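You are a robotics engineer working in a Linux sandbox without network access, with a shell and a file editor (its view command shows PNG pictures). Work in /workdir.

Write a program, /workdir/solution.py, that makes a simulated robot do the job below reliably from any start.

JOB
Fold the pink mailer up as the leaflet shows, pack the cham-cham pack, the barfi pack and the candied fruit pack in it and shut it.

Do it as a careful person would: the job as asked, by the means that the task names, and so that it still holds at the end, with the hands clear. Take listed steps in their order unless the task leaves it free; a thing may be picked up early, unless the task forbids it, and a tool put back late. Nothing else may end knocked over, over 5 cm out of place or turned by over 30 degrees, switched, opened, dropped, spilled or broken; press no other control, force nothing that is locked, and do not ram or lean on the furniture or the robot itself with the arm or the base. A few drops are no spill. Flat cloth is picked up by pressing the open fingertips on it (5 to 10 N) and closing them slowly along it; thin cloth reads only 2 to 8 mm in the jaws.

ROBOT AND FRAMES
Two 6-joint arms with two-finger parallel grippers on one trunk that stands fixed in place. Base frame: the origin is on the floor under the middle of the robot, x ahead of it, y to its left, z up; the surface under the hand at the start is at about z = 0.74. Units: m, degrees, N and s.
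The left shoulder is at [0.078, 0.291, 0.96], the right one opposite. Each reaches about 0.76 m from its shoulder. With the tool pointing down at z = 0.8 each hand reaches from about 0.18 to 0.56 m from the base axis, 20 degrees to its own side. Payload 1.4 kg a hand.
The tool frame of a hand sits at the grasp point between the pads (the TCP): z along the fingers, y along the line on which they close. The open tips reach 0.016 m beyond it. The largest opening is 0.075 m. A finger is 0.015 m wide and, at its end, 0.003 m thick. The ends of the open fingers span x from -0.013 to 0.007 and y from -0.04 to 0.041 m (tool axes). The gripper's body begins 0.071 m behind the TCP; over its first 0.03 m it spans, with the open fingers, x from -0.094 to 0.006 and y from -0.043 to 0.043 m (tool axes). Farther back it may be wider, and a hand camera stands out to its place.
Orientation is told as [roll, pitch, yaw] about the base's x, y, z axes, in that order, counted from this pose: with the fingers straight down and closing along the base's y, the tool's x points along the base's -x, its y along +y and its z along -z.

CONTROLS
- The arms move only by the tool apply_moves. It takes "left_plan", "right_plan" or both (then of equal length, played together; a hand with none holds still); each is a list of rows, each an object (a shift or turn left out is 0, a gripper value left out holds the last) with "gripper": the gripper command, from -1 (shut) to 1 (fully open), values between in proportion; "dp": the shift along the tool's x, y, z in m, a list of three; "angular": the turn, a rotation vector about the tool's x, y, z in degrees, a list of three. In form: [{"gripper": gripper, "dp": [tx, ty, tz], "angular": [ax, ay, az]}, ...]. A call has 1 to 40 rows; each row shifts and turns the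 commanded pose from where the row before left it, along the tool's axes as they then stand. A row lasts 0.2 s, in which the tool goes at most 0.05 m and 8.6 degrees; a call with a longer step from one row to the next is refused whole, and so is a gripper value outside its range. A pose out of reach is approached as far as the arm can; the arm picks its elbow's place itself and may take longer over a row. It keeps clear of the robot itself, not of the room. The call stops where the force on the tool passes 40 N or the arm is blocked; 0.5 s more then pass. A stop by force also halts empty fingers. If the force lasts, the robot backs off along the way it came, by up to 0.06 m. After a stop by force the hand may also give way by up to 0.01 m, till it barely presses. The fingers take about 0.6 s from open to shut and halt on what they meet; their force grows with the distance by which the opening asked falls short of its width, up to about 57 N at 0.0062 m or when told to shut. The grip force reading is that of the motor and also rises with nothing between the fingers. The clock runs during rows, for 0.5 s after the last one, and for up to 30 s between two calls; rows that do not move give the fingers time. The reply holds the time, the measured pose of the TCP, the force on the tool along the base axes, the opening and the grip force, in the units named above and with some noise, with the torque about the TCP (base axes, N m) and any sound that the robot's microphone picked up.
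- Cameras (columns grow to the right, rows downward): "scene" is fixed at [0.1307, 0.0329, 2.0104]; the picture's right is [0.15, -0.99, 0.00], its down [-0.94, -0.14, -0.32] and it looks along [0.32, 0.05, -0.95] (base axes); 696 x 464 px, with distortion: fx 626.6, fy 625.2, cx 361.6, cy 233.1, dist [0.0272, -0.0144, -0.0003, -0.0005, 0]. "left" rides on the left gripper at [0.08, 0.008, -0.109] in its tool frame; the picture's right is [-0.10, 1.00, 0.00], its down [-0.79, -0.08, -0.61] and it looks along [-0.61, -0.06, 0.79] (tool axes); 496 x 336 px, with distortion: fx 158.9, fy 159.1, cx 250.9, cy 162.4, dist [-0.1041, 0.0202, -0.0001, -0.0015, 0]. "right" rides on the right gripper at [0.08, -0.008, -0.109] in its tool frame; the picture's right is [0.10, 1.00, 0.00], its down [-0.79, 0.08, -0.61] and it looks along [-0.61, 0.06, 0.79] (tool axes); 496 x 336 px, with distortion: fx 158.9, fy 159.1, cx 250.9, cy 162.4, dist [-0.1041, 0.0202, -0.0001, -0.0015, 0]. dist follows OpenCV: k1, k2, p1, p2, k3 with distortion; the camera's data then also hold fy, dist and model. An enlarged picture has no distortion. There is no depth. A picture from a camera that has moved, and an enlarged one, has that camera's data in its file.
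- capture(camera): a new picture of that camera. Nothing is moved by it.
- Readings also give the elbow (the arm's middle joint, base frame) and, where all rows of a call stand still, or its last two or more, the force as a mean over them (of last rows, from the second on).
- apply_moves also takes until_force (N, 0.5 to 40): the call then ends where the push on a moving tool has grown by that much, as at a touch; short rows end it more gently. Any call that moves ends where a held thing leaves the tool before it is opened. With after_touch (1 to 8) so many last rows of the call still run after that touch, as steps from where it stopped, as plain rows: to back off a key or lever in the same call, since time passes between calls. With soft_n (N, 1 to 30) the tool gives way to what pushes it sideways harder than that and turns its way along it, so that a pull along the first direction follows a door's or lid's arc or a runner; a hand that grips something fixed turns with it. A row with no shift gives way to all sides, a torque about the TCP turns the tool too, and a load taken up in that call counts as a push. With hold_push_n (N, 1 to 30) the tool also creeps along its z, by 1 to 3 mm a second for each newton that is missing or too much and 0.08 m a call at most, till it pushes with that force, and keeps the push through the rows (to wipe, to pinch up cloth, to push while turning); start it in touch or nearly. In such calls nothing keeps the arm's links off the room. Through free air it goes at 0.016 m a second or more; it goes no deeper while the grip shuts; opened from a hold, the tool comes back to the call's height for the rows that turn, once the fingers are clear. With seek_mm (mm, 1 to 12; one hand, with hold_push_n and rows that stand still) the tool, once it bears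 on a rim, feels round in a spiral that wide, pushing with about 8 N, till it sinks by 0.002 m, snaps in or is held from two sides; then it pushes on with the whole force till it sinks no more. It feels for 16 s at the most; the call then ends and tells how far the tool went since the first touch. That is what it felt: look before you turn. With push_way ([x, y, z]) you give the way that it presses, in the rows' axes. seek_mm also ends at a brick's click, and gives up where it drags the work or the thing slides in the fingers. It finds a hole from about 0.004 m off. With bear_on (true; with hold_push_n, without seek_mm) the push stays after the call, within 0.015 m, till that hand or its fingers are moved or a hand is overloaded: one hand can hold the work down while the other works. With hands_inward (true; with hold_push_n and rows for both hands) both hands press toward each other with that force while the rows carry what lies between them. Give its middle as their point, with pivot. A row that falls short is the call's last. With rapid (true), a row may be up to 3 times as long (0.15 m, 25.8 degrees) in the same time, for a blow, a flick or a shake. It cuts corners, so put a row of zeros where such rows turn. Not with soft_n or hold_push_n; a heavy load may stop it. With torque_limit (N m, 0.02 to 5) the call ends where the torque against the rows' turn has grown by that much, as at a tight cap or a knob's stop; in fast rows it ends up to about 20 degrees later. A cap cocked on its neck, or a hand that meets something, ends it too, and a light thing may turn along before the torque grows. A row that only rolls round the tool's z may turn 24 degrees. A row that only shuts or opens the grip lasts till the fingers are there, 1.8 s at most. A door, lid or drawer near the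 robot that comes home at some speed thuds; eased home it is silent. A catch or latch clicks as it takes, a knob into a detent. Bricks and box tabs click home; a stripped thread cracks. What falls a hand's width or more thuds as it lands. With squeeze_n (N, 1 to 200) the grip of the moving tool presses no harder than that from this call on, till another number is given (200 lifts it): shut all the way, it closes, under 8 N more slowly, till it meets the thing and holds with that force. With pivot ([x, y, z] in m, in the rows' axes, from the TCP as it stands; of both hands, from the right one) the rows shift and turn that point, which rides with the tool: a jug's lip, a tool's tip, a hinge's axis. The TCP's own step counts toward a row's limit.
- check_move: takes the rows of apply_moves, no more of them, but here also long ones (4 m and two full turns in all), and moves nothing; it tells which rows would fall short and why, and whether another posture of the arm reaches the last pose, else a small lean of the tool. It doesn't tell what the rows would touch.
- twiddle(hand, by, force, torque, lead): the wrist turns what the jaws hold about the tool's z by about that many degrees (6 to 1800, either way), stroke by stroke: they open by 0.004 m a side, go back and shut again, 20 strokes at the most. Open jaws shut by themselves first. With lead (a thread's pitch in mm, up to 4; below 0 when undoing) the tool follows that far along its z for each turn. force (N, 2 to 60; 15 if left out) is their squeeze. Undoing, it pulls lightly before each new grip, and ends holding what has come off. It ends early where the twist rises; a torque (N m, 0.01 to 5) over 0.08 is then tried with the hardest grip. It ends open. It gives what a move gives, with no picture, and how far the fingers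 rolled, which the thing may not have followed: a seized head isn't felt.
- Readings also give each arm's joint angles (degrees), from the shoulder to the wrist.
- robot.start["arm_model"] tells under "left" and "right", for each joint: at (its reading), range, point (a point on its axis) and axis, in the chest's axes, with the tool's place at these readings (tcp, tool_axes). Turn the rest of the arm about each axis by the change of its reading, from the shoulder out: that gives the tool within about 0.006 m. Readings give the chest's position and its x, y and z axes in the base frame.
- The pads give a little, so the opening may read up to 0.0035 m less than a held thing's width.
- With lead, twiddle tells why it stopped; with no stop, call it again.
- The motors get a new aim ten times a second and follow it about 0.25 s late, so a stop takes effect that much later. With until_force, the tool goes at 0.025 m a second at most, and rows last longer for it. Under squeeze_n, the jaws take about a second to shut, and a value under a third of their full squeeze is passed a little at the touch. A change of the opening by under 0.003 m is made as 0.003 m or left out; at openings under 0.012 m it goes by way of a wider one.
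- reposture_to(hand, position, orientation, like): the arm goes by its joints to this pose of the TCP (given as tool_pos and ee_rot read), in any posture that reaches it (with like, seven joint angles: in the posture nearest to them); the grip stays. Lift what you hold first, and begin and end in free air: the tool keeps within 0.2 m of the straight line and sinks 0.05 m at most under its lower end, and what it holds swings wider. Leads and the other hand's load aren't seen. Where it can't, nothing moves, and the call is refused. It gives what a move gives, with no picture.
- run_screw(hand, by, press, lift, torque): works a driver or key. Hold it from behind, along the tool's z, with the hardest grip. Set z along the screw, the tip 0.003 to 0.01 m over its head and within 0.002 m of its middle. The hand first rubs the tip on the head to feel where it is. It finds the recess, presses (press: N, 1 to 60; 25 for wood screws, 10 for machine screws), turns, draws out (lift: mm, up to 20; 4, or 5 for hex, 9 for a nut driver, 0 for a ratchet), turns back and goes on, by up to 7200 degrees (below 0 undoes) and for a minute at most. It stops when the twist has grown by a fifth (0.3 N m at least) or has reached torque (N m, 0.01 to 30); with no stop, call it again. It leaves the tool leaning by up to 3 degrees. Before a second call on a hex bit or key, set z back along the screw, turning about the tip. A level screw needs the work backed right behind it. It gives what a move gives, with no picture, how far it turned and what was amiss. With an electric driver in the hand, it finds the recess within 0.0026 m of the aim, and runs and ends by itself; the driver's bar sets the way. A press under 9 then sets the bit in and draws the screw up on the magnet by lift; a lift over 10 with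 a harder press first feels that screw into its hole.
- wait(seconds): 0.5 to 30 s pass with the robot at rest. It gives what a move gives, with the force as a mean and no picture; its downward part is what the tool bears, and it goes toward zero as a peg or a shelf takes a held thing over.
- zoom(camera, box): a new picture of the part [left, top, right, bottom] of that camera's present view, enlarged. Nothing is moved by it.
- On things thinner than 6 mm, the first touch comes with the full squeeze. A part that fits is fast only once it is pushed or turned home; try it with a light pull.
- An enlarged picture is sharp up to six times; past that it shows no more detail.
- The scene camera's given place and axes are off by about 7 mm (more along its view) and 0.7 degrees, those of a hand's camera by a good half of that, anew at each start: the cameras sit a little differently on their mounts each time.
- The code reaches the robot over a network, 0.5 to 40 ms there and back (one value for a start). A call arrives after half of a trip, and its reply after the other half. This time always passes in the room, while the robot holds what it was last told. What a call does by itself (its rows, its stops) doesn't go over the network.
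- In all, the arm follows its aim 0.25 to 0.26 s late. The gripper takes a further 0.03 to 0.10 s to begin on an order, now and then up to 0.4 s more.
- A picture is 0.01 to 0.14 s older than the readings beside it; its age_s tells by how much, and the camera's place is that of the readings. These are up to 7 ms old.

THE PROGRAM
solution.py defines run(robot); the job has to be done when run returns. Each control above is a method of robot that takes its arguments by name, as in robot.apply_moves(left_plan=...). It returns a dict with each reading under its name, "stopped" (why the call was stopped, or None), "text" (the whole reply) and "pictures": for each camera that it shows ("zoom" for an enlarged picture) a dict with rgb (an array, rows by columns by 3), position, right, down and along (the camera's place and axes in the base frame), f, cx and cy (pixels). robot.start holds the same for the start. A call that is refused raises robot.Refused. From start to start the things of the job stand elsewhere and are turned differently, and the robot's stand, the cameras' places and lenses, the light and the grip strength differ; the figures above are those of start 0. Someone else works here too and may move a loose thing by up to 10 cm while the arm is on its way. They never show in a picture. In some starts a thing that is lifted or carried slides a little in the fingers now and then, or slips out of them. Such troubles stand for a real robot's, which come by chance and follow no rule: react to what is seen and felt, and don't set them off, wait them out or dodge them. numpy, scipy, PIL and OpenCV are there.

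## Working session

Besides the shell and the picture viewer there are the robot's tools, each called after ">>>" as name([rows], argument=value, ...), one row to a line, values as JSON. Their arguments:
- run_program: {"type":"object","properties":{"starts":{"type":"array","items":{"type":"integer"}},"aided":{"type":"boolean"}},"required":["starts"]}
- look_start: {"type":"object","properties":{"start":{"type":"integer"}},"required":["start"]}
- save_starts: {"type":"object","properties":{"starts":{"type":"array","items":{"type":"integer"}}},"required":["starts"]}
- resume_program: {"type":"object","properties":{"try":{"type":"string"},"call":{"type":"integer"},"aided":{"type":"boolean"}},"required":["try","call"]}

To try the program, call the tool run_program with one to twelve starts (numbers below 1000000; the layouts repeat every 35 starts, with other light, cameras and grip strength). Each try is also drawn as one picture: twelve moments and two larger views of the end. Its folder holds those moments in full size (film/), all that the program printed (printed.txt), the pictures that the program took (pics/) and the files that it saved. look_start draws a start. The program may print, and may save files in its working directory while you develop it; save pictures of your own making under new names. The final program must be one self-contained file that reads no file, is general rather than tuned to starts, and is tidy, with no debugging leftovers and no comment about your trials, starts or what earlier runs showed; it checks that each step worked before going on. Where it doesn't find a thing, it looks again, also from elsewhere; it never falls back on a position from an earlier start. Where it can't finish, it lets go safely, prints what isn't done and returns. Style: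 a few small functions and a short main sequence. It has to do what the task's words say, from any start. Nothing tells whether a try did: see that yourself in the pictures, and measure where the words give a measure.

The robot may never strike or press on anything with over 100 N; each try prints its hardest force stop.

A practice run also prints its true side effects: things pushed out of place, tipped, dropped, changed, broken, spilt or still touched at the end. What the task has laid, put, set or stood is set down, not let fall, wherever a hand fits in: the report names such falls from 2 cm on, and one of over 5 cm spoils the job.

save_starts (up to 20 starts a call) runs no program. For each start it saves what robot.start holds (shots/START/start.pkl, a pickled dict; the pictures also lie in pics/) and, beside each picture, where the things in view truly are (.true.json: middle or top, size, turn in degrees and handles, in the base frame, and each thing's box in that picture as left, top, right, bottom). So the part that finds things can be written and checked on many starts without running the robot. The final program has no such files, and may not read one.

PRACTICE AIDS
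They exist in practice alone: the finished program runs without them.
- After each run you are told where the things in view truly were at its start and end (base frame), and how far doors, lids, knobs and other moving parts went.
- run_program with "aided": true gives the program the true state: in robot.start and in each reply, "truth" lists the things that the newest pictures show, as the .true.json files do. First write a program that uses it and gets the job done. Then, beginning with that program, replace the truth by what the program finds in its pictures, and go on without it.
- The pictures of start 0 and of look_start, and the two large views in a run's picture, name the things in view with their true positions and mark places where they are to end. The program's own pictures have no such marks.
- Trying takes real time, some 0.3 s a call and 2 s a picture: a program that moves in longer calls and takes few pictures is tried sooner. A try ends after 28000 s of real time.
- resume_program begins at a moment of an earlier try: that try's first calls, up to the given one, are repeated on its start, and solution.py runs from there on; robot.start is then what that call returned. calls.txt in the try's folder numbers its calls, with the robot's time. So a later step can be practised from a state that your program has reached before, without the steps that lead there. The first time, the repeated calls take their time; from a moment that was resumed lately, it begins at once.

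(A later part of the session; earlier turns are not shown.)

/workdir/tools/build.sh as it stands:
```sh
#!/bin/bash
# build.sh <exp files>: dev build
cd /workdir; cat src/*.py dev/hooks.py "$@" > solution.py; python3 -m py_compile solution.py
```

```bash
cd /workdir; cat src/a_core.py
```

```text
"""Fold the pink mailer, pack the three packs in it and shut it.

Lengths are in millimetres and angles in degrees. A pose is a 4 x 4 matrix. The mailer's own frame has its
origin under the middle of its floor, u along the long side, v toward the lid and z up.
"""
import re
from operator import itemgetter

import cv2
import numpy as np
from scipy.optimize import least_squares
from scipy.spatial.transform import Rotation

TABLE = 740.0
CARD = 3.0
TIP = 16.0
JOINTS = [0, 1, 3, 4, 5, 6]
SAG = np.array([0, 0.05, 0.3, 0.1, 0, 0])
SLACK = 10
STIFFNESS = np.array([80, 80, 80, 10, 10, 10])
X, Y, Z = np.eye(3)


class Failed(Exception):
    """A step did not work out."""


# ---------------------------------------------------------------- poses

def rot(vector):
    return cv2.Rodrigues(np.radians(np.asarray(vector, float)))[0]


def rot_vector(matrix):
    return np.degrees(Rotation.from_matrix(matrix[:3, :3]).as_rotvec())


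def pose(position=(0, 0, 0), rotation=np.eye(3)):
    result = np.eye(4)
    result[:3, :3], result[:3, 3] = rotation, position
    return result


def turn_about(point, vector):
    rotation = rot(vector)
    return pose(point - rotation @ point, rotation)


def nudge(six):
    return pose(six[:3], rot(six[3:]))


def inverse(frame):
    return pose(-frame[:3, :3].T @ frame[:3, 3], frame[:3, :3].T)


def place(frame, points):
    return np.asarray(points, float) @ frame[:3, :3].T + frame[:3, 3]


def unit(vector):
    vector = np.asarray(vector, float)
    return vector / (np.linalg.norm(vector, axis=-1, keepdims=True) + 1e-12)


def blend(a, b, share):
    return pose(a[:3, 3] + share * (b[:3, 3] - a[:3, 3]),
                rot(share * rot_vector(b[:3, :3] @ a[:3, :3].T)) @ a[:3, :3])


def aim(position, fingers, camera):
    """Pose of the fingertips with the fingers along one direction and the camera's stick toward another."""
    z = unit(fingers)
    y = unit(np.cross(z, camera))
    return pose(position, np.column_stack([np.cross(y, z), y, z]))


def raised(target, height):
    return pose(height * Z) @ target


def polar(centre, radius, angle):
    return np.add(centre, radius * np.array([np.cos(np.radians(angle)), np.sin(np.radians(angle))]))


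def slope(angle):
    return np.tan(np.radians(angle))


def wrap(angle):
    return (angle + 180) % 360 - 180


def gap(a, b):
    return np.linalg.norm(a[:3, 3] - b[:3, 3]), np.linalg.norm(rot_vector(a[:3, :3] @ b[:3, :3].T))


# ---------------------------------------------------------------- arms

class Hand:
    """One arm: its kinematics, its calibration and what it was last told."""

    def __init__(self, start, name):
        model = start["arm_model"][name]
        chest = np.array(start["chest position"])
        self.name, self.side = name, 1 if name == "left" else -1
        self.zero, self.range = np.array(model["at"])[JOINTS], np.array(model["range"])[JOINTS]
        self.range[2, 0] = 18
        self.points = 1000 * (np.array(model["point"])[JOINTS] + chest)
        self.axes = unit(np.array(model["axis"])[JOINTS])
        self.tool = pose(1000 * (model["tcp"] + chest), Rotation.from_matrix(np.array(model["tool_axes"]).T).as_matrix())
        self.offsets, self.base = np.zeros(6), np.eye(4)
        self.lead, self.load, self.doubt, self.opening, self.gain = np.zeros(6), np.zeros(6), 0.5, 75.0, 1
        self.read(start)
        self.goal, self.command = self.q.copy(), self.reading
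        self.mount = inverse(self.tips()) @ camera_pose(start["pictures"][name])

    def read(self, reply):
        rotation = Rotation.from_euler("xyz", reply[self.name + "_ee_rot"], degrees=True).as_matrix()
        self.reading = pose(1000 * np.array(reply[self.name + "_tool_pos"]), rotation @ np.diag([-1, 1, -1]))
        self.q = self.solve(self.reading, np.array(reply[self.name + "_joint angles"])[JOINTS])[0]
        self.width = 1000 * reply[self.name + "_gripper_width"]

    def chain(self, q):
        """Tool pose, joint points and joint axes as the motors reckon them."""
        frame, points, axes = np.eye(4), [], []
        for point, axis, angle in zip(self.points, self.axes, q - self.zero):
            points.append(place(frame, point))
            axes.append(frame[:3, :3] @ axis)
            frame = frame @ turn_about(point, axis * angle)
        return frame @ self.tool, np.array(points), np.array(axes)

    def solve(self, target, q):
        """Joint angles for a tool pose, and by how much they miss it."""
        for _ in range(40):
            tool, points, axes = self.chain(q)
            error = np.r_[target[:3, 3] - tool[:3, 3], 2 * rot_vector(target[:3, :3] @ tool[:3, :3].T)]
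            miss = np.linalg.norm(error)
            if miss < 0.03:
                break
            jacobian = np.vstack([np.radians(np.cross(axes, tool[:3, 3] - points)).T, 2 * axes.T])
            step = np.linalg.solve(jacobian.T @ jacobian + (0.005 + 0.02 * miss) * np.eye(6), jacobian.T @ error)
            q = np.clip(q + step, *self.range.T)
        return q, miss

    def tips(self, q=None):
        """True pose of the point between the fingertips."""
        return self.base @ self.chain((self.q if q is None else q) + self.offsets)[0] @ pose(TIP * Z)

    def joints_for(self, tips, q):
        q, miss = self.solve(inverse(self.base) @ tips @ pose(-TIP * Z), q + self.offsets)
        return q - self.offsets, miss

    def posture_for(self, tips, slack=1):
        """Joint angles for a fingertip pose with the elbow up and the wrist the usual way round, or None."""
        best = (None, slack)
        for roll in (0, -85, 85):
            start = np.array([-20 * self.side, 35, 90, 20, 90, roll], float)
            best = min(best, self.joints_for(tips, start), key=itemgetter(1))
            if best[1] < 0.5:
                break
        return best[0]

    def reaches(self, *targets):
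        """Whether the arm gets to all these poses with something to spare."""
        for target in targets:
            far = np.linalg.norm(place(target, [-44, 0, -185]) - self.points[1]) > 600
            q = None if far else self.posture_for(target)
            if q is None or q[2] < 25 or abs(q[3]) > 80 or abs(q[5]) > 108:
                return False
        return True

    def route(self, *targets):
        """Fingertip poses along straight lines, turned on the way as the wrist's joints allow."""
        path, q = [], self.goal
        for target in targets:
            end = self.posture_for(target, SLACK)
            if end is None:
                raise Failed(f"the {self.name} hand cannot reach {target[:3, 3].round()}")
            for share in (0.25, 0.5, 0.75, 1):
                path.append(pose(blend(self.tips(q), target, share)[:3, 3], self.tips(q + share * (end - q))[:3, :3]))
            q = end
        return path

    def friction(self, q):
        """How far each joint trails its aim."""
        points = self.chain(q)[1]
        reach = np.linalg.norm((points[4] - points[0])[:2])
        return np.array([0.31, 0.25 + reach / 700, 0.42, 0.2, 0.48, 0.43])

    def give(self, q, load):
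        """How far each joint gives way when the fingertips exert a force (N) and a torque (N m)."""
        tool, points, axes = self.chain(q)
        levers = np.cross(axes, place(tool, TIP * Z) - points) / 1000
        return np.degrees((levers @ load[:3] + axes @ load[3:]) / STIFFNESS)

    def commands(self, path):
        """Tool poses to command so that the soft joints follow a path of fingertip poses, loads and openings."""
        result, q, lead = [], self.goal, self.lead
        for target, load, opening in path:
            new, miss = self.joints_for(target, q)
            if miss > SLACK:
                raise Failed(f"the {self.name} hand cannot reach {target[:3, 3].round()}")
            lead, q = np.clip(lead + (new - q) / 0.12, -1, 1), new
            aimed = np.clip(q + lead * self.friction(q) - SAG + self.give(q, load), *self.range.T)
            result.append((self.chain(aimed)[0], q, lead, load, opening))
        return result

    def resync(self):
        """After a move through free air, correct the record of the commanded pose by where the arm came to rest."""
        implied = self.chain(self.q + self.lead * self.friction(self.q) - SAG)[0]
        self.command = blend(self.command, implied, self.doubt)
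        self.doubt = max(0.15, self.doubt / (1 + self.doubt))


def camera_pose(picture):
    axes = np.column_stack([picture["right"], picture["down"], picture["along"]])
    return pose(1000 * np.array(picture["position"]), Rotation.from_matrix(axes).as_matrix())


def row_between(a, b):
    step = inverse(a) @ b
    return {"dp": (step[:3, 3] / 1000).tolist(), "angular": rot_vector(step).tolist()}


class Rig:
    """The robot with both hands."""

    def __init__(self, robot):
        self.robot = robot
        self.left, self.right = self.hands = Hand(robot.start, "left"), Hand(robot.start, "right")
        self.clicks = 0

    def move(self, plans, step=25.0, grip=None, rest=0, **options):
        """Lead hands through stations, at so many mm a row; plans maps a hand to a station or to a list of them.

        A station is a fingertip pose, or a tuple of such a pose, the load that the hand is to exert there and
        perhaps its opening.
        """
        def station(hand, target, load=(), opening=None):
            return target, np.r_[load, np.zeros(6)][:6], hand.opening if opening is None else opening

        for hand, opening in (grip or {}).items():
            hand.opening = opening
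        plans = {h: [station(h, h.tips(h.goal), h.load)] + [station(h, *(s if isinstance(s, tuple) else [s]))
                                                            for s in (p if isinstance(p, list) else [p])]
                 for h, p in plans.items()}
        length = max(map(len, plans.values()))
        plans = {h: p + p[-1:] * (length - len(p)) for h, p in plans.items()}
        paths = {h: [] for h in plans}
        for i in range(1, length):
            gaps = np.array([[*gap(p[i - 1][0], p[i][0]), np.linalg.norm(p[i][1] - p[i - 1][1])] for p in plans.values()])
            count = max(1, int(np.ceil((gaps / [step, min(7, step), 2.5]).max() - 0.01)))
            for hand, p in plans.items():
                (a, *from_a), (b, *to_b) = p[i - 1:i + 1]
                paths[hand] += [(blend(a, b, t), *(x + t * (y - x) for x, y in zip(from_a, to_b)))
                                for t in np.arange(1, count + 1) / count]
        self.play(self.in_short_rows({h: h.commands(p + p[-1:] * rest) for h, p in paths.items()}), **options)

    @staticmethod
    def in_short_rows(commands):
        rows = {hand: [] for hand in commands}
        last = {hand: hand.command for hand in commands}
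        for steps in zip(*commands.values()):
            gaps = np.array([gap(last[hand], s[0]) for hand, s in zip(commands, steps)]).max(0)
            count = int(max(gaps[0] / 48, gaps[1] / 8.3)) + 1
            for hand, (target, *state) in zip(commands, steps):
                rows[hand] += [(blend(last[hand], target, (k + 1) / count), *state) for k in range(count)]
                last[hand] = target
        return rows

    def play(self, rows, **options):
        """Send the rows, going on after those that fall a little short or after which a grip comes free."""
        while any(rows.values()):
            parts = {hand: steps[:40] for hand, steps in rows.items()}
            plans = {hand.name + "_plan": [dict(row_between(before, s[0]), gripper=s[-1] / 37.5 - 1)
                                           for before, s in zip([hand.command] + [s[0] for s in part], part)]
                     for hand, part in parts.items()}
            reply = self.robot.apply_moves(**plans, **options)
            self.clicks += "click" in reply["text"]
            stop = re.search(r"row (\d+)", reply["stopped"] or "")
            short = re.search(r"(\w+) hand out of reach.*?row (\d+).*?short by ([\d.]+) m and ([\d.]+) deg", reply["text"])
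            played = max(1, int(stop[1] if stop else short[2] if short else 40))
            for hand, part in parts.items():
                before, now = ([(hand.command,)] + part[:played])[-2:]
                hand.command, hand.goal, hand.lead, hand.load, hand.opening = now
                if short and short[1] == hand.name:
                    missing = np.array([1000 * float(short[3]), float(short[4])]) / np.maximum(gap(before[0], now[0]), 1)
                    hand.command, hand.doubt = blend(now[0], before[0], min(1, missing.max())), 1.0
            for hand in self.hands:
                hand.read(reply)
                if reply["stopped"]:
                    hand.command, hand.doubt = hand.reading, 1.0
            if reply["stopped"] and "left the tool" not in reply["stopped"] or short and float(short[3]) > 0.03:
                for hand in self.hands:
                    hand.goal, (hand.lead, hand.load) = hand.q, np.zeros((2, 6))
                raise Failed(reply["stopped"] or short[0])
            rows = {hand: steps[played:] for hand, steps in rows.items()}
            rows = self.in_short_rows(rows) if stop or short else rows

    def travel(self, targets, grip=None):
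        """Take hands through free air to a pose, or through a list of them; the jaws open at once but close halfway."""
        plans = {}
        for hand, poses in targets.items():
            route, opening = hand.route(*(poses if isinstance(poses, list) else [poses])), (grip or {}).get(hand, hand.opening)
            plans[hand] = [(target, (), opening if i > 1 else max(opening, hand.opening)) for i, target in enumerate(route)]
        self.move(plans, step=35, grip={hand: plan[0][2] for hand, plan in plans.items()}, rest=1)
        for hand in targets:
            hand.resync()

    def grip(self, openings, rest=3, **options):
        """Open or shut the jaws of hands where they are."""
        self.move({hand: (hand.tips(hand.goal), hand.load) for hand in openings}, grip=openings, rest=rest, **options)

    def back_off(self, hands, back=0, up=0):
        """Take the load off hands and draw them back along their fingers, then up."""
        starts = {hand: hand.tips(hand.goal) for hand in hands}
        self.move({hand: [start, start @ pose(-back * Z), raised(start @ pose(-back * Z), up)]
                   for hand, start in starts.items()}, step=15)

    def view(self, hand):
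        """A new picture of a hand's camera."""
        return View(self.robot.capture(camera=hand.name)["pictures"][hand.name], hand)


# ---------------------------------------------------------------- pictures

def project(lens, frame, points):
    local = place(inverse(frame), points)
    x, y = (local[..., i] / np.maximum(local[..., 2], 1) for i in (0, 1))
    if "dist" in lens:
        k1, k2, p1, p2 = lens["dist"][:4]
        r = np.minimum(x * x + y * y, 5)
        f = 1 + k1 * r + k2 * r * r
        x, y = x * f + 2 * p1 * x * y + p2 * (r + 2 * x * x), y * f + p1 * (r + 2 * y * y) + 2 * p2 * x * y
    return np.stack([lens["cx"] + lens["f"] * x, lens["cy"] + lens.get("fy", lens["f"]) * y], -1)


class View:
    """A picture of a hand's camera."""

    def __init__(self, picture, hand):
        self.hand, self.q = hand, hand.q
        self.lens = {key: value for key, value in picture.items() if key != "rgb"}
        self.image = cv2.GaussianBlur(np.asarray(picture["rgb"], np.float32)[..., :3], (0, 0), 0.6)

    @property
    def frame(self):
        """The camera's pose by the hand's present calibration."""
        return self.hand.tips(self.q) @ self.hand.mount

    def sample(self, pixels):
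        """Colours at a grid of pixels; black outside the picture."""
        return cv2.remap(self.image, pixels.astype(np.float32), None, cv2.INTER_LINEAR) * np.float32(self.hand.gain)

    def colours(self, points):
        return self.sample(project(self.lens, self.frame, points))


def ramp(values, low, high):
    return np.clip((values - low) / (high - low), 0, 1)


def magenta(colours):
    return (colours[..., 0] + colours[..., 2]) / 2 - colours[..., 1]


def pinkness(colours):
    return magenta(colours) / (colours.mean(-1) + 25)


def hsv(colours):
    return np.moveaxis(cv2.cvtColor(colours / 255, cv2.COLOR_RGB2HSV), -1, 0)


def in_sight(colours):
    """0 where a picture ends or shows the black and blue-grey robot, else 1."""
    hue, saturation, value = hsv(colours)
    brown = np.maximum(0, colours[..., 0] - colours[..., 2]) / 128
    return ramp(value + brown, 0.1, 0.2) * ~((abs(hue - 212) < 16) & (value < 0.5) & (saturation > 0.2))


def pink(colours):
    """1 for the mailer's colour, -1 for any other, 0 for no telling."""
    return (2 * ramp(pinkness(colours), 0.025, 0.125) - 1) * in_sight(colours)


def lilac(colours, lit):
    """1 for the mailer's colour where it is nearly as bright as lit, 0 for the maroon that it takes on in shade."""
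    (red, green, blue), brightness = np.moveaxis(colours, -1, 0), colours.mean(-1)
    return ramp((blue - green - 0.2 * (red - green)) / (brightness + 25), 0.01, 0.05) * ramp(brightness / lit, 0.58, 0.72)


def tinted(low, high, least, slant, dimmest=0.1):
    """The same for a range of hues with a least saturation and value; in shade the hue falls as the saturation rises."""
    def evidence(colours):
        hue, saturation, value = hsv(colours)
        hue, shade = (hue + 30) % 360 - 30, np.maximum(0, saturation - least - 0.18)
        share = ramp(hue + slant * shade, low - 4, low + 4) * ramp(hue + 35 * shade, high + 4, high - 4)
        share *= ramp(saturation, least - 0.07, least + 0.07) * ramp(value, dimmest - 0.05, dimmest + 0.05)
        return (2 * share - 1) * in_sight(colours)
    return evidence
```

```bash
cd /workdir; cat src/e_work.py; diff old/src_076/h_lid.py src/h_lid.py
```

```text
# ---------------------------------------------------------------- the work place

BLANK_CENTRE = np.array([0, 45, 0])
PRY_SPOT = np.array([45, -119, 0])  # a fingertip comes down here and must not catch on the table's edge


def lookouts(hand, box):
    """Poses for a look at the mailer from its side and from the front, the better one first."""
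    upright = box.angles["back"] > 30
    x, y = np.clip(box.at([0, 35, 0])[:2], [330, -60], [480, 110])
    beside = aim([x, y + hand.side * 170, TABLE + 230 + 60 * upright],
                 [(x - 300) / 800 + 0.22 * upright, -0.58 * hand.side, -1], hand.side * Y)
    before = aim([max(x - 70, 330), y + hand.side * 215, TABLE + 190], [0.21, 0, -1], -X)
    return [before, beside] if upright else [beside, before]


class Work:
    """The robot at its table, with what it has seen of the mailer, the packs and the room round them."""

    def __init__(self, rig):
        blank, self.views = calibrate(rig)
        self.rig, self.box, self.loose, self.others = rig, Box(blank), packs(), np.zeros(GRID.shape[:2], bool)
        table = mosaic(self.views, bare, 0) > 0.45
        edge = GRID[0, (table[abs(GRID[:, 0, 1]) < 350].mean(0) > 0.25).argmax(), 0]
        self.brink = GRID[..., 0] <= edge + 10
        for pack in self.loose:
            self.locate(pack, self.views)
        known = footprint(flat(blank), 12) | footprint([pack.solids()[0] for pack in self.loose], 20)
        self.others = things(self.views, ~table & ~known & ~self.brink)
        right = GRID[self.others & (abs(GRID[..., 0] - 380) < 130) & (GRID[..., 1] < -150)][:, 1].max(initial=-650)
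        y = np.clip(right + 275, 0, 50)
        sites = [on_table(400 - d, max(y, d / 2), np.clip(d - 86, -86, -40)) for d in (0, -30, -60, *range(5, 60, 5))]
        self.front_site = self.farthest([site for site in sites if abs(place(site, PRY_SPOT)[0] - edge) > 25])
        self.ear_site = self.farthest([on_table(x, y, -90) for x in range(385, 320, -5)])
        self.turning_centre = self.farthest_centre()
        self.tray_site = on_table(405, np.clip(right + 335, 0, 95), -90)

    def farthest(self, sites):
        """The first of these places for the flat blank that the things behind it leave free, or else the last."""
        return next((site for site in sites if not (footprint(flat(site), 5) & self.others).any()), sites[-1])

    def farthest_centre(self):
        """A place for the blank's centre where it has room to turn."""
        centre, room = place(self.front_site, BLANK_CENTRE), clearance(self.others)
        while centre[0] > 340 and room[cell_of(centre)] < 235:
            centre -= 5 * X
        return centre

    def round_lid(self, hand, target):
        """Poses that lead from a pose behind the upright lid out to its side; none for a pose elsewhere."""
        u, v, z = place(inverse(self.box.frame), target[:3, 3])
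        if self.box.angles["back"] < 70 or v < 70:
            return []
        points = [[-hand.side * max(-hand.side * u, 220), at, max(z, 110)] for at in (v, 70)]
        poses = [pose(self.box.at(point), target[:3, :3]) for point in points]
        return [via for via in poses if hand.posture_for(via) is not None]

    def travel(self, targets, grip=None):
        """Take hands through free air to a pose, or through a list of them, and round the lid where they pass it."""
        routes = {}
        for hand, poses in targets.items():
            routes[hand], last = [], hand.tips(hand.goal)
            for target in poses if isinstance(poses, list) else [poses]:
                out, back = self.round_lid(hand, last), self.round_lid(hand, target)
                routes[hand] += ([] if out and back else out + back[::-1]) + [target]
                last = target
        self.rig.travel(routes, grip)

    def look(self, expected=None):
        """Draw the hands back and fit the mailer to their pictures; expected holds the angles of creases just worked on."""
        hands, guess = self.rig.hands, self.box.bent(expected or {})
        for choice in (0, 1):
            self.attempt(Work.travel, {hand: lookouts(hand, guess)[choice] for hand in hands}, dict.fromkeys(hands, 0))
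            self.views = self.views[:2 * choice] + [self.rig.view(hand) for hand in hands]
            self.box, agreed = fit_box(self.views, guess, list(expected or {}), self.others | self.brink)
            if agreed > 0.88:
                return
        if agreed < 0.5:
            raise Failed("the mailer does not look as it should")

    def find(self, pack, views, reach=None):
        """Search pictures for a pack, on the whole table or within reach of its last place; tells whether it is there."""
        free = (clearance(~self.others) <= 10) & ~self.brink & (footprint(pack.solids(), reach) if reach else True)
        evidence = np.where(free, mosaic(views, pack.colour, pack.size[2] * 0.7), -1) + (0.3 * footprint(pack.solids()) if reach else 0)
        cover, fits = list(self.box.solids()) * (self.box.angles["back"] > 30), [(None, 0.4)]
        for _ in range(1 if reach else 4):
            rough = search(evidence, pack.solids, range(0, 180, 12))[0]
            evidence[footprint(pack.solids(rough), 40)] = -1
            fits += [fit for fit in (fit_pack(views, pack, rough, colour, cover) for colour in (pack.colour, pack.shaded))
                     if free[cell_of(fit[0][:3, 3])]]
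            frame, agreed = max(fits, key=itemgetter(1))
            if agreed > 0.7:
                break
        if frame is not None:
            turned = pack.frame is not None and abs(wrap(angle_of(frame) - angle_of(pack.frame))) > 90
            pack.frame = shifted(frame, [0, 0, 180 * turned])
        return frame is not None

    def locate(self, pack, views, reach=None):
        """Find a pack in these pictures, or else look for it all over the table from one place after another."""
        places, more = [(330, 250, 0), (400, 330, 25), (330, 200, -25), (290, 380, 0)], []
        while not (self.find(pack, more) if more else views and self.find(pack, views, reach)):
            if not places:
                raise Failed(f"the {pack.name} is nowhere to be seen")
            x, y, turn = places.pop(0)
            self.travel({h: aim([x, h.side * y, TABLE + 200], -Z, rot(h.side * turn * Z) @ -X) for h in self.rig.hands})
            more += map(self.rig.view, self.rig.hands)

    def attempt(self, action, *arguments):
        """Carry out an action; if the robot cannot finish it, its hands let go and draw back. Tells whether it finished."""
        try:
            action(self, *arguments)
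            return True
        except (Failed, self.rig.robot.Refused):
            release(self.rig)
            return False

    def perform(self, expected, action, *arguments):
        """Attempt an action and look at the outcome; expected holds the angles that it should leave."""
        done = self.attempt(action, *arguments)
        self.look(expected if done else {name: self.box.angles[name] for name in expected})
        return done


def release(rig):
    """Open both hands and take them up and away from the work."""
    for hand in rig.hands:
        try:
            rig.move({hand: hand.tips()}, grip={hand: min(75, hand.width + 20)}, rest=2, squeeze_n=200)
            rig.back_off([hand], 40, np.clip(TABLE + 110 - hand.tips()[2, 3], 0, 60))
            rig.move({hand: pose(hand.side * np.clip(200 - hand.side * hand.tips()[1, 3], 0, 70) * Y) @ hand.tips(hand.goal)})
        except (Failed, rig.robot.Refused):
            continue


# ---------------------------------------------------------------- fingertips

def lean(frame, point, s, out, back, camera=-Y):
    """Fingertip pose at a point of the mailer, the wrist leaning out to side s and back toward the robot."""
    return frame @ aim(point, [-s * slope(out), slope(back), -1], camera)


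def lowest(target):
    """The same pose, shifted so that the lowest corner of the shut fingertips takes the place of their middle."""
    return target @ pose(np.sign(target[2, :3]) * [6, 2.5, 0])


def by_pad(target, behind, opening):
    """The same pose, shifted so that the pad on the side `behind` takes the place of the fingertips' middle."""
    return target @ pose([6 * np.clip(6 * target[2, 0], -1, 1), -np.sign(target[:3, 1] @ behind) * opening / 2, 0])


def over(target, height=100):
    """The same pose, at least so high above the table."""
    return raised(target, max(0, TABLE + height - target[2, 3]))


def hand_on(rig, s):
    """The hand on side s of the mailer and the other one."""
    return (rig.right, rig.left)[::s]


def take_card(rig, grips):
    """Move open hands onto panels and shut them."""
    rig.move(grips, step=12)
    rig.grip(dict.fromkeys(grips, 0))
    if any(not 0.7 < hand.width < 7 for hand in grips):
        raise Failed("the card is not in the jaws")


def slide(work, paths, force, friction=0.55):
    """Press shut fingertips on something and slide it along the table; paths maps hands to lists of poses."""
    rig = work.rig
    work.travel({hand: [over(path[0], 70), raised(path[0], 20)] for hand, path in paths.items()}, grip=dict.fromkeys(paths, 0))
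    rig.move({hand: [path[0], (path[0], -force * Z)] for hand, path in paths.items()}, step=10)
    rig.move({hand: [(b, force * (friction * unit(b[:3, 3] - a[:3, 3]) - Z)) for a, b in zip(path, path[1:])]
              for hand, path in paths.items()}, step=5, rest=1)
    rig.back_off(paths, up=50)


def leaning_in(hand, points, camera=None):
    """Poses of a fingertip on points, leaning toward its shoulder as far as it must to reach them, or None."""
    inward = unit((points[0] - hand.points[0]) * [1, 1, 0])
    for tilt in range(14, 40 if camera is None else 60, 5):
        path = [lowest(aim(point, slope(tilt) * inward - Z, -X if camera is None else camera)) for point in points]
        if hand.reaches(path[0], path[len(path) // 2], path[-1], over(path[0], 70)):
            return path
57,61c57,59
< def astride(box, lid, along, pitch, opening, load=(0, 0), off=0):
<     """Station with the back fingertip on the lid, so far from its hinge, and the front one toward the flap."""
<     turn = rot(pitch * X)
<     tip = box.bent({"lid": lid}).local([12, 109.5 + along, -off], "lid") - turn @ Y * opening / 2
<     return box.frame @ pose(tip, turn @ aim(Z, [-slope(42), 0, -1], X)[:3, :3]), box.way([0, *load]), opening
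---
> def astride(box, middle, pitch, opening, load):
>     """Station with the jaws across the lid's front edge; their middle and the load are given along v and z."""
>     return box.frame @ pose([12, *middle], rot(pitch * X) @ aim(Z, [-slope(42), 0, -1], X)[:3, :3]), box.way([0, *load]), opening
90a89,92
>     start = box.angles["lid"]
> 
>     def spot(lid, flap, name, along):
>         return box.bent({"lid": lid, "flap": flap}).local([0, along, 0], name)[1:]
93,94c95,97
<         tip = box.bent({"lid": lid, "flap": flap}).local([0, 250, 0], "flap")
<         return astride(box, 0, tip[2] - 56.5, 0, 48, (0, -force), off=tip[1] - 5)
---
>         opening, pitch = min(75, 48 + start), start / 2
>         middle = polar(spot(lid, flap, "flap", 250) + [0, 3], opening / 2, pitch)
>         return astride(box, middle, pitch, opening, polar((0, 0), force, 1.3 * start - 90))
97,99c100,104
<         bent = box.bent({"lid": lid, "flap": flap})
<         chord = bent.local([0, 209 - on_lid_at, 0], "lid") - bent.local([0, 209 + on_flap_at, 0], "flap")
<         return astride(box, lid, 99.5 - on_lid_at, np.degrees(np.arctan2(chord[2], chord[1])), np.linalg.norm(chord), load)
---
>         front, back = spot(lid, flap, "flap", 209 + on_flap_at), spot(lid, flap, "lid", 209 - on_lid_at)
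>         return astride(box, (front + back) / 2, np.degrees(np.arctan2(*(back - front)[::-1])), np.linalg.norm(back - front), load)
> 
>     def pressing(lid, pitch, opening, force):
>         return astride(box, polar(spot(lid, 90, "lid", 172.5), -opening / 2, pitch), pitch, opening, (-1, -force))
101,102c106,109
<     first = pushing(0, 55, 0)[0]
<     rig.travel({hand: raised(first, 55)}, grip={hand: 48})
---
>     first, _, opening = pushing(start, box.angles["flap"], 0)
>     lids = np.minimum(start + np.array([0, 6, 10, 11, 12]), [90, 50, 46, 45, 45])
>     flaps = np.interp([0, 0.31, 0.59, 0.81, 1], [0, 1], [box.angles["flap"] + 2, 112])
>     rig.travel({hand: [over(first, 200), raised(first, 55)]}, grip={hand: opening})
104c111
<     rig.move({hand: [pushing(*at) for at in ((0, 58, 0), (6, 75, 1.8), (10, 90, 3.5), (11, 102, 3.5), (12, 112, 3))]}, step=6, rest=1)
---
>     rig.move({hand: [pushing(*at) for at in zip(lids, flaps, (0, 1.8, 3.5, 3.5, 3))]}, step=5, rest=1)
107,110c114,117
<         (42, 112, 40, 28, (-1.2, -4.2)), (54, 112, 40, 28, (-1, -4.2)), (62, 112, 38, 30, (-1, -4.2)),
<         (70, 110, 33, 36, (-1, -4.2)))]}, step=6, rest=1)
<     rig.move({hand: [astride(box, lid, 63, pitch, opening, (-1, -force)) for lid, pitch, opening, force in (
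<         (72, 12, 46, 5), (74, -12, 48, 5.5), (82, -12, 48, 6), (90, -12, 48, 9))]}, step=5, rest=3)
---
>         (42, 112, 40, 28, (-1.2, -4.2)), (48, 112, 40, 28, (-1.1, -4.2)), (54, 112, 40, 28, (-1, -4.2)),
>         (62, 112, 38, 30, (-1, -4.2)), (70, 110, 33, 36, (-1, -4.2))) if at[0] > lids[-1]]}, step=4, rest=1)
>     rig.move({hand: [pressing(*at) for at in ((72, 12, 46, 5), (74, -12, 48, 5.5), (82, -12, 48, 6), (90, -12, 48, 9))]},
>              step=5, rest=3)
125,128c132,135
<     for _ in range(4):
<         work.attempt(tuck_in if work.box.angles["lid"] < 68 else press_lid)
<         work.box = work.box.bent({"flap": 90, ("wing", 1): 92, ("wing", -1): 92})
<         work.look({"lid": 88})
---
>     for _ in range(5):
>         work.attempt(tuck_in if work.box.angles["lid"] < 66 else press_lid)
>         work.box = work.box.bent({("wing", 1): 92, ("wing", -1): 92})
>         work.look({"lid": 88, "flap": 88})
```

```bash
cd /workdir; cat src/g_fold.py
```

```text
# ---------------------------------------------------------------- moving the mailer

def itinerary(work, frame):
    """Poses by which the flat blank gets from a pose to its first place: to where it has room to turn, round, and on."""
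    turn = wrap(angle_of(work.front_site) - angle_of(frame))
    if abs(turn) <= 25:
        return [frame, work.front_site]
    turned = [rot((angle_of(frame) + share * turn) * Z) for share in np.linspace(0, 1, int(abs(turn) / 56) + 2)]
    return [frame] + [pose(work.turning_centre - r @ BLANK_CENTRE, r) for r in turned] + [work.front_site]


def finger_spots(hand, frames):
    """Points of the blank on a hand's side, well inside its outline, the farthest from its centre first."""
    inner = clearance(~footprint(flat(frames[0]), 5)) > 22
    outward = hand.side * blend(frames[0], frames[-1], 0.5)[1, :3]
    spots = [BLANK_CENTRE + CARD * Z + radius * outward for radius in range(140, 55, -10)]
    return [spot for spot in spots if inner[cell_of(place(frames[0], spot))]]


def drag(work):
    """Slide the flat blank a stage toward its first place under two fingertips."""
    stages = itinerary(work, work.box.frame)[:3]
    frames = [blend(a, b, share) for a, b in zip(stages, stages[1:]) if max(gap(a, b)) > 4 for share in np.linspace(0, 1, 7)[1:]]
    frames = [stages[0]] + frames
    paths = {}
    for hand in work.rig.hands:
        for spot in finger_spots(hand, frames):
            paths[hand] = paths.get(hand) or leaning_in(hand, [place(frame, spot) for frame in frames])
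        if not paths.get(hand):
            raise Failed("the mailer lies out of reach")
    slide(work, paths, force=6)
    work.box = Box(frames[-1], work.box.angles)


def carry(work, goal):
    """Slide the mailer to a place by its upright front wall, turning it where it is nearer to the robot."""
    rig, hand = work.rig, work.rig.right
    point, halfway = work.box.local([35, -93, CARD / 2], "front"), blend(work.box.frame, goal, 0.5)
    halfway[0, 3] = min(work.box.frame[0, 3], goal[0, 3])
    start, *path = (lean(frame, point, 1, 10, 4, X) for frame in (work.box.frame, halfway, goal))
    rig.travel({hand: [over(start, 110), raised(start, 40)]}, grip={hand: 36})
    take_card(rig, {hand: start})
    rig.move({hand: path}, step=10, rest=1)
    work.box = Box(goal, work.box.angles)
    rig.grip({hand: 30}, rest=2)
    rig.back_off([hand], up=60)


def bring(work, site):
    """Have the mailer stand at a place, give or take a little."""
    for _ in range(20):
        distance, angle = gap(work.box.frame, site)
        if distance < 16 and angle < 7:
            return
        work.perform({}, *((drag,) if work.box.angles["front"] < 60 else (carry, site)))
    raise Failed("the mailer could not be moved into place")


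# ---------------------------------------------------------------- walls and ears

def pry(work, hand, edge, outward, camera, back, weight, roll, squeeze, shove):
    """Lift a flat panel by its cut edge: one fingertip stands on the card, the other pad grips the edge, the hand rolls."""
    rig, box = work.rig, work.box
    outward, camera = box.way(outward), box.way(camera)
    axis = np.cross(outward, Z)
    foot = box.at([*edge, CARD]) - 67 * outward
    fingers = -Z - slope(back) * axis * np.sign(axis @ camera)
    stance = raised(turn_about(foot, -3.5 * axis) @ aim(foot + 37.5 * outward, fingers, camera), 6 * np.sin(np.radians(back)))

    def standing(target, toe, push=0):
        torque = np.cross(foot - target[:3, 3], (toe - weight) * Z)
        return target, np.r_[-(weight + toe) * Z - push * outward, torque / 1000]

    rig.travel({hand: [over(stance), raised(stance, 25)]}, grip={hand: 75})
    rig.move({hand: [stance, standing(stance, 4)]}, step=8)
    stance = pose(-4 * outward) @ stance
    rig.move({hand: standing(stance, 4)}, grip={hand: 0}, rest=4, squeeze_n=squeeze)
    rolled = [pose(-a * a / 300 * outward) @ turn_about(foot, a * axis) @ stance for a in np.linspace(3, roll, 7)]
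    rolled = [target for target in rolled if hand.joints_for(target, hand.goal)[1] < 1] or rolled[:1]
    rig.move({hand: [standing(stance, 4, shove)] + [standing(target, -3, shove) for target in rolled]}, step=5)
    rig.move({hand: [rolled[-1], raised(rolled[-1], 4)]}, grip={hand: 75}, squeeze_n=200)
    rig.move({hand: raised(turn_about(foot, -roll * axis) @ rolled[-1], 70)})


def push_over(work, s, name, edge, stance, holder, weight, push, step):
    """While one hand holds the card down, a fingertip goes under a lifted panel and lays it far over till it is creased."""
    rig, box = work.rig, work.box
    hand, other = hand_on(rig, s)
    outward = np.cross(Z, PANELS[name][2])

    def on_panel(point, angle):
        return by_pad(stance(np.r_[point[:2], max(point[2], 1.75)], angle), box.way(outward), 26)

    def swing(angles, push=0.0, seat=0.0):
        path = []
        for angle in angles:
            bent = box.bent({name: angle})
            force = bent.way(push * Z - seat * np.clip((60 - angle) / 30, 0, 1) * outward, name)
            path.append((on_panel(bent.local([*edge, 0] - 10 * outward, name), angle), force))
        return {hand: path, other: [(holder, -weight * Z - force * [1, 1, 0]) for _, force in path]}

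    rim, angle = box.local([*edge, 0], name), box.angles[name]
    outside, under = (on_panel(rim + reach * outward - 12 * Z, angle) for reach in (10, -6))
    rig.travel({hand: [over(outside), raised(outside, 35)], other: [over(holder), raised(holder, 25)]}, grip={hand: 26, other: 0})
    rig.move({other: [holder, (holder, -weight * Z)]}, step=8)
    rig.move({hand: [outside, (under, box.way(-2.2 * outward))]}, step=8)
    rig.move(swing(np.linspace(angle + 4, 157, 12), push, 2), step=step)
    rig.robot.wait(seconds=8)
    rig.move(swing([140, 120, 100, 81]), step=12)
    rig.back_off(rig.hands, up=85)


def pry_front(work):
    roll, back, shove = (27, 12, 6) if work.box.angles["front"] < 5 else (35, 15, 5)
    pry(work, work.rig.right, (45, -109.3), -Y, X, back, 22, roll, 14, shove)


def push_front(work):
    frame = work.box.frame
    push_over(work, 1, "front", (18, -109.3), lambda point, a: lean(frame, point, 1, 33, np.interp(a, [30, 100], [27, 10]), X),
              lowest(lean(frame, [-30, 16, CARD], -1, 32, -8)), weight=16, push=3.5, step=6)


def fold_front(work):
    """Raise the front wall."""
    work.look()
    pried = 0
    for _ in range(8):
        if work.box.angles["front"] > 68:
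            return
        if pried == 0 or gap(work.box.frame, work.front_site)[0] > 40:
            bring(work, work.front_site)
        if work.box.angles["front"] < 13 or pried < 2:
            pried += work.perform({"front": min(work.box.angles["front"] + 9, 20)}, pry_front)
        else:
            work.perform({"front": 84}, push_front)
    raise Failed("the front wall does not stay up")


def push_back_ear(work, s):
    frame = work.box.frame
    push_over(work, s, ("back ear", s), (s * 133.5, 74), lambda point, a: lean(frame, point, s, np.clip(60 - a / 2, 12, 36), 5),
              lowest(lean(frame, [-s * 35, 80, CARD], -s, 22, 5)), weight=10, push=1.5, step=8)


def turn_front_ear(work, s):
    """Grip an ear of the upright front wall and swing it far in."""
    rig, box, name = work.rig, work.box, ("front ear", s)
    hand, other = hand_on(rig, s)

    def on_ear(angle):
        return box.bent({name: angle, "front": (box.angles["front"] + 92) / 2}).panel(name) @ aim([s * 119, -76, 1.5], Y, -s * X)

    start, holder = box.angles[name], lowest(lean(box.frame, [-s * 130, 10, CARD], -s, 15, 0))
    while start < box.angles[name] + 24 and hand.posture_for(over(on_ear(start), 110)) is None:
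        start += 4
    rig.travel({hand: [over(on_ear(start), 110), raised(on_ear(start), 45)], other: [over(holder), raised(holder, 25)]},
               grip={hand: 40 + start - box.angles[name], other: 0})
    rig.move({other: [holder, (holder, -10 * Z)]}, step=8)
    take_card(rig, {hand: on_ear(start)})
    rig.move({hand: [on_ear(angle) for angle in np.linspace(start, 160, 9)]}, step=8, rest=1)
    rig.robot.wait(seconds=8)
    rig.move({hand: [on_ear(angle) for angle in (140, 120, 97)]}, step=12)
    rig.grip({hand: 25}, rest=2)
    rig.back_off(rig.hands, up=80)


def fold_ear(work, name):
    """Crease an ear so that it stays turned in."""
    kind, s = name
    for _ in range(4):
        if np.greater(gap(work.box.frame, work.ear_site), (22, 8)).any():
            bring(work, work.ear_site)
        if kind == "back ear" and work.box.angles[name] < 20:
            work.perform({name: 10}, pry, hand_on(work.rig, s)[0], (s * 133.5, 74), s * X, -Y, 10, 19, 26, 12, 2)
        work.perform({name: 94}, push_back_ear if kind == "back ear" else turn_front_ear, s)
        if work.box.angles[name] > 70:
            return
    raise Failed(f"a {kind} does not stay turned in")


def fold_ears(work):
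    """Crease all four ears."""
    work.box = work.box.bent({("front ear", 1): 8, ("front ear", -1): 8})
    for name in (("back ear", 1), ("back ear", -1), ("front ear", 1), ("front ear", -1)):
        fold_ear(work, name)


def on_back_ear(box, s, angle, pitch, along, out):
    """Fingertip pose on a back ear with the back wall at an angle."""
    return lean(box.frame, box.bent({"back": angle}).local([s * 85, 51.5 + along, out + 1.5], "back"), s, 0, pitch)


def raising(box, target, moment, weight=5):
    """Station that turns the back wall with a moment (N mm) while it presses its crease onto the table."""
    force = -weight * Z
    torque = (np.cross(box.at([0, 51.5, 1.5]) - target[:3, 3], force) @ box.way(X) + moment) * box.way(X)
    return target, np.r_[force, torque / 1000]


def on_side(frame, s):
    """Fingertip pose that holds both ears of a side, or its finished wall."""
    return lean(frame, [s * 85, 10, 18], s, 0, 42)


def raise_back(work):
    """Raise the back wall by its ears, hand over hand, and shift the mailer to its next place on the way.

    The left hand ends holding both left ears, with the wall a little short of square so that the sides' tops clear it.
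    """
    rig, box, there = work.rig, work.box, Box(work.tray_site, work.box.angles)
    left, right = rig.hands
    start, half = box.angles["back"], max(box.angles["back"], 45)

    def first(box, angle):
        return on_back_ear(box, -1, angle, angle, 24, 28)

    def second(box, angle):
        return on_back_ear(box, 1, angle, angle - 37, 30, 33)

    rig.travel({left: [over(first(box, start), 110), first(box, start) @ pose(-40 * Z)]}, grip={left: 36})
    take_card(rig, {left: first(box, start)})
    turns = ((10, 250), (20, 350), (30, 250), (half, 180))
    rig.move({left: [raising(box, first(box, angle), moment) for angle, moment in turns if angle >= start]}, step=7, rest=1)
    ear = second(box.following(left), half)
    rig.travel({right: [over(ear @ pose(-45 * Z), 120), ear @ pose(-45 * Z)]}, grip={right: 36})
    take_card(rig, {right: ear})
    rig.move({left: raising(there, first(there, half), 90, 2), right: raising(there, second(there, half), 90, 2)}, step=6, rest=2)
    work.box = there
    rig.move({left: first(there, half), right: raising(there, second(there, half), 170)}, grip={left: 36}, rest=1)
    rig.back_off([left], 40)
    rig.travel({left: lean(there.frame, [-140, -15, 115], -1, 10, 35)})
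    rig.move({right: [raising(there, second(there, angle), 170) for angle in np.linspace(half, 88, 6)]}, step=7, rest=1)
    work.box = there.bent({"back": 88}).following(right)
    ears = on_side(work.box.frame, -1)
    rig.travel({left: ears @ pose(-55 * Z)}, grip={left: 36})
    take_card(rig, {left: ears})
    rig.move({right: right.tips(right.goal)}, grip={right: 25}, rest=2)
    rig.back_off([right], 50)
    rig.travel({right: lookouts(right, work.box)[0]}, grip={right: 0})
    work.box = fit_box([rig.view(right)], work.box.bent({"back": 88}), ["back"], work.others | work.brink)[0]
    if work.box.angles["back"] < 75:
        raise Failed("the back wall is not held up")


def hold_right_side(work):
    """Grip the finished right side."""
    hand, wall = work.rig.right, on_side(work.box.frame, 1)
    work.rig.travel({hand: [over(wall @ pose(-72 * Z), 110), wall @ pose(-72 * Z)]}, grip={hand: 36})
    work.rig.move({hand: wall}, step=12)
    work.rig.grip({hand: 0})
    if not 6 < hand.width < 13:
        raise Failed("the right side is not in the jaws")


def check_hold(work):
    """Make sure that the mailer has not slipped in the hand that holds it."""
    seen = fit_box([work.rig.view(hand) for hand in work.rig.hands], work.box, ["back"], work.others | work.brink)[0]
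    if seen.angles["back"] < 75 or np.greater(gap(seen.frame, work.box.frame), (1600, 700)).any():
        raise Failed("the mailer has slipped in the jaws")


def roll_side(work, s):
    """Lift a side from the table, roll it over the ears and press its tab home, while the other hand holds the far side."""
    rig, box = work.rig, work.box
    hand, other = hand_on(rig, s)
    clicks, hold = rig.clicks, other.tips(other.goal)

    def at(point, out=0, force=(0, 0), opening=0):
        target = lean(box.frame, [s * point[0], -6, point[1]], s, out, 33) @ pose(5 * X)
        target = target @ pose(np.sign(target[:3, 1] @ box.way(s * X)) * opening / 2 * Y)
        return target, box.way([s * force[0], 0, force[1]]), opening

    def lifting(angle, push):
        bend = max(angle, 67)
        point = polar(polar(polar((88.3, 1.5), 122, angle), -19, bend), 5, bend - 90)
        force = polar(polar((0, 0), push, angle + 90), -np.interp(angle, [20, 60], [2.5, 0]), angle)
        return at(point, np.interp(angle, [60, 95], [32, 22]), force, np.interp(angle, [50, 92], [0, 54]))

    def topping(angle, push, opening, out):
        return at(polar(polar((86.5, 60), 43, angle), 3.5, angle - 90), out, polar((0, 0), push, angle + 90), opening)

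    def tucking(angle, push, out):
        point = polar(polar((82, 59.5), 42, angle), 1.5, angle - 90)
        return at(point, out, polar((0, 0), push, angle + 90), np.interp(angle, [190, 220], [101, 96]) - point[0])

    rig.travel({hand: at((215, 90), 32)[0]}, grip={hand: 0})
    rig.move({other: turn_about(box.at([-s * 88, 0, 0]), box.way(-s * 8 * Y)) @ hold, hand: at((228, 40), 32)}, step=15, rest=1)
    rig.move({hand: [at((222, 16), 32), at((200, 14), 32)]}, step=12)
    rig.move({other: (hold, -5 * Z), hand: lifting(17, 1.5)}, step=8)
    check_hold(work)
    rig.move({hand: [lifting(*a) for a in ((25, 2), (35, 1.5), (50, 1.2), (65, 1.2), (80, 1.2), (92, 1.2))]}, step=12)
    rig.move({hand: [topping(*a) for a in ((100, 3, 54, 20), (115, 4.5, 54, 18), (135, 3, 54, 15))]}, step=6)
    for opening in (64, 70, 75):
        rig.move({hand: [topping(*a) for a in ((150, 2.5, opening - 4, 12), (165, 2.5, opening, 10), (180, 2.5, opening, 10))]}, step=6)
        if (hand.tips() - hand.tips(hand.goal))[2, 3] < 6:
            break
    else:
        raise Failed("the jaws do not come down astride the side")
    rig.move({hand: [tucking(*a) for a in ((190, 3, 10), (205, 3, 10), (220, 2.5, 8), (235, 2.5, 6), (250, 2.5, 3),
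                                           (258, 2.5, 0))]}, step=5, rest=1)
    rig.move({hand: at((86, 25))[0]}, rest=1)
    rig.grip({hand: 0}, rest=4)
    if not 7 < hand.width < 12:
        raise Failed("the side is not rolled over its ears")
    for squeeze in (6, 5, 4, 8, 3, 6, 4):
        if rig.clicks == clicks:
            stroke_down(rig, hand, at((86, 27))[0], at((86, 10))[0], squeeze)
    rig.grip({hand: 22}, rest=2, squeeze_n=200)
    rig.back_off([hand], 72)
    rig.move({hand: at((190, 110), 10)[0], other: hold})
    rig.grip({other: 30}, rest=2)
    rig.back_off([other], 72, 20)


def stroke_down(rig, hand, high, low, squeeze):
    """Squeeze a rolled side lightly, which holds its tab over the slot, and stroke it down."""
    rig.grip({hand: 18}, rest=2)
    rig.move({hand: high}, rest=1)
    rig.grip({hand: 0}, rest=5, squeeze_n=squeeze)
    rig.move({hand: [(high, -6 * Z), (low, -10 * Z), (low, -10 * Z), low]}, step=3)


def lock_side(work, s, take_hold):
    """Take hold of the far side and roll a side, till it stays rolled and keeps the back wall up."""
    for _ in range(4):
        clicks = work.rig.clicks
        if work.attempt(take_hold):
            work.attempt(roll_side, s)
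        if work.rig.clicks > clicks:
            work.box = work.box.bent(rolled(s))
            work.look({"back": 90, ("outer", s): 90})
        else:
            work.look({"back": 70, ("outer", s): 30, ("top", s): 10, ("inner", s): 10})
        if min(work.box.angles["back"], work.box.angles["outer", s]) > 75 and work.attempt(press_top, s):
            work.box = work.box.bent(rolled(s))
            return
    raise Failed("a side does not stay rolled")


def press_top(work, s):
    """Press a rolled side fully home with the fingertips' edge across its top."""
    rig, hand = work.rig, hand_on(work.rig, s)[0]
    top = lean(work.box.frame, [s * 83, -8, 62], s, -3, 10, s * X)
    rig.travel({hand: [over(top, 120), raised(top, 18)]}, grip={hand: 0})
    rig.move({hand: [top, (top, -13 * Z)]}, step=6, rest=3)
    rig.back_off([hand], up=45)


def rolled(s):
    return {(name, s): 90 for name in ("outer", "top", "inner", "front ear", "back ear")}


TRAY = {"front": 90, "back": 90} | rolled(1) | rolled(-1)


def fold_right_side(work):
    """Raise the back wall and roll the right side, which locks it."""
    lock_side(work, 1, raise_back)


def fold_left_side(work):
    """Hold the finished right side and roll the left one."""
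    lock_side(work, -1, hold_right_side)
    work.box = work.box.bent(TRAY)
    work.look()
```

```bash
cd /workdir; ls runs | tail -8; cat dev/x.py; cat tools/brief.sh; cat tools/rs.py
```

```text
076_start39
076_start52
076_start53
076_start55
077_start53
078_start53
079_start53
080_start53
RESUME, UNTIL = ('076_start53','shut_lid'), None
_shut = shut_lid
def shut_lid(work):
    rebase(work, 327)
    work.box = Box(tbox().frame, work.box.angles | {("wing", 1): 92, ("wing", -1): 92})
    work.look({"lid": 88, "flap": 88})
    _shut(work)
STEPS[-1] = shut_lid
#!/bin/bash
# brief.sh run: looks, tries and failures of a run
grep -E "LOOK|TRY|FAILED|STOP|TEXT|REFUSED|GIVEN|real|CHECKPOINT|END|Error|File" /workdir/runs/$1/log.txt | sed -E 's/ cpu[0-9.]+ .*//; s/agreed //; s/ +/ /g' | cut -c1-${2:-150}
import glob,re,sys
for f in sorted(sum((glob.glob('/workdir/runs/'+g+'/log.txt') for g in sys.argv[1:]),[])):
    L=open(f).read().split('\n'); seq=[]
    for l in L+['CHECKPOINT']:
        if 'roll_side:' in l or 'stroke_down:' in l or ('TEXT' in l and seq): seq.append(l)
        elif seq and ('CHECKPOINT' in l or 'GIVEN' in l):
            R=[x for x in seq if 'roll_side:' in x]; h=re.search(r' ([lr])\[',R[0])[1]; out=f[14:-8].replace('_start','/')+' '+h
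            for x in R[4:7]+R[9:10]:
                m=re.search(h+r'\[(.*?)\] e\[(.*?)\] r(\d+) w([\d.]+)',x); a=[re.search(' '+h+k+r'(-?\d+)',x) for k in 'oti']; a=[int(k[1]) if k else 0 for k in a]
                e=[int(k) for k in m[2].split()]; e[0]*=1 if h=='r' else -1
                out+=f" | e{e[0]:3d}{e[1]:3d}{e[2]:3d} w{float(m[4]):4.1f} {a[0]:2d} {a[1]:2d} {a[2]:3d}"
            n=sum('stroke_down' in x for x in seq)//4
            print(out,'strokes',n,'click' if any('click' in x for x in seq) else '-', re.search(r' B(\d+)',R[5])[0] if len(R)>5 and ' B' in R[5] else ''); seq=[]
```

```bash
cd /workdir; tools/build.sh; tail -5 solution.py; cat tools/ed.py
```

```text
        log('END', G.spy.clock, tr(), tpacks() if tbox() else '')
    except (Failed, robot.Refused) as e:
        log('GIVEN UP', G.spy.n, e, '|', ' > '.join(f'{f.name}:{f.lineno}' for f in traceback.extract_tb(e.__traceback__))); release(rig); print('given up:', e)
    except Exception: log(traceback.format_exc()); print('crash')
    log('real', time.time() - t0, 'cpu', time.process_time())
import glob,re
def sub(old,new,count=1):
    hits=[p for p in sorted(glob.glob('/workdir/src/*.py')) if old in open(p).read()]
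    assert len(hits)==1,(len(hits),old[:80]); s=open(hits[0]).read(); assert count==0 or s.count(old)==count,(s.count(old),old[:80])
    open(hits[0],'w').write(s.replace(old,new))
def func(name,new):
    """replace a top-level function or a method (name with leading spaces)"""
    ind=name[:len(name)-len(name.lstrip())]; pat=re.compile(r'^'+ind+'def '+name.strip()+r'\(.*?(?=\n+^(?:'+(ind+r'\S|' if ind else '')+r'\S)|\n*\Z)',re.S|re.M)
    hits=[p for p in sorted(glob.glob('/workdir/src/*.py')) if pat.search(open(p).read())]
    assert len(hits)==1,(len(hits),name); s=open(hits[0]).read(); assert len(pat.findall(s))==1,name
    s=pat.sub(lambda m:new.strip('\n') if new.strip() else '@@GONE@@',s).replace('@@GONE@@\n\n\n','').replace('@@GONE@@\n\n','')
    open(hits[0],'w').write(s)
```

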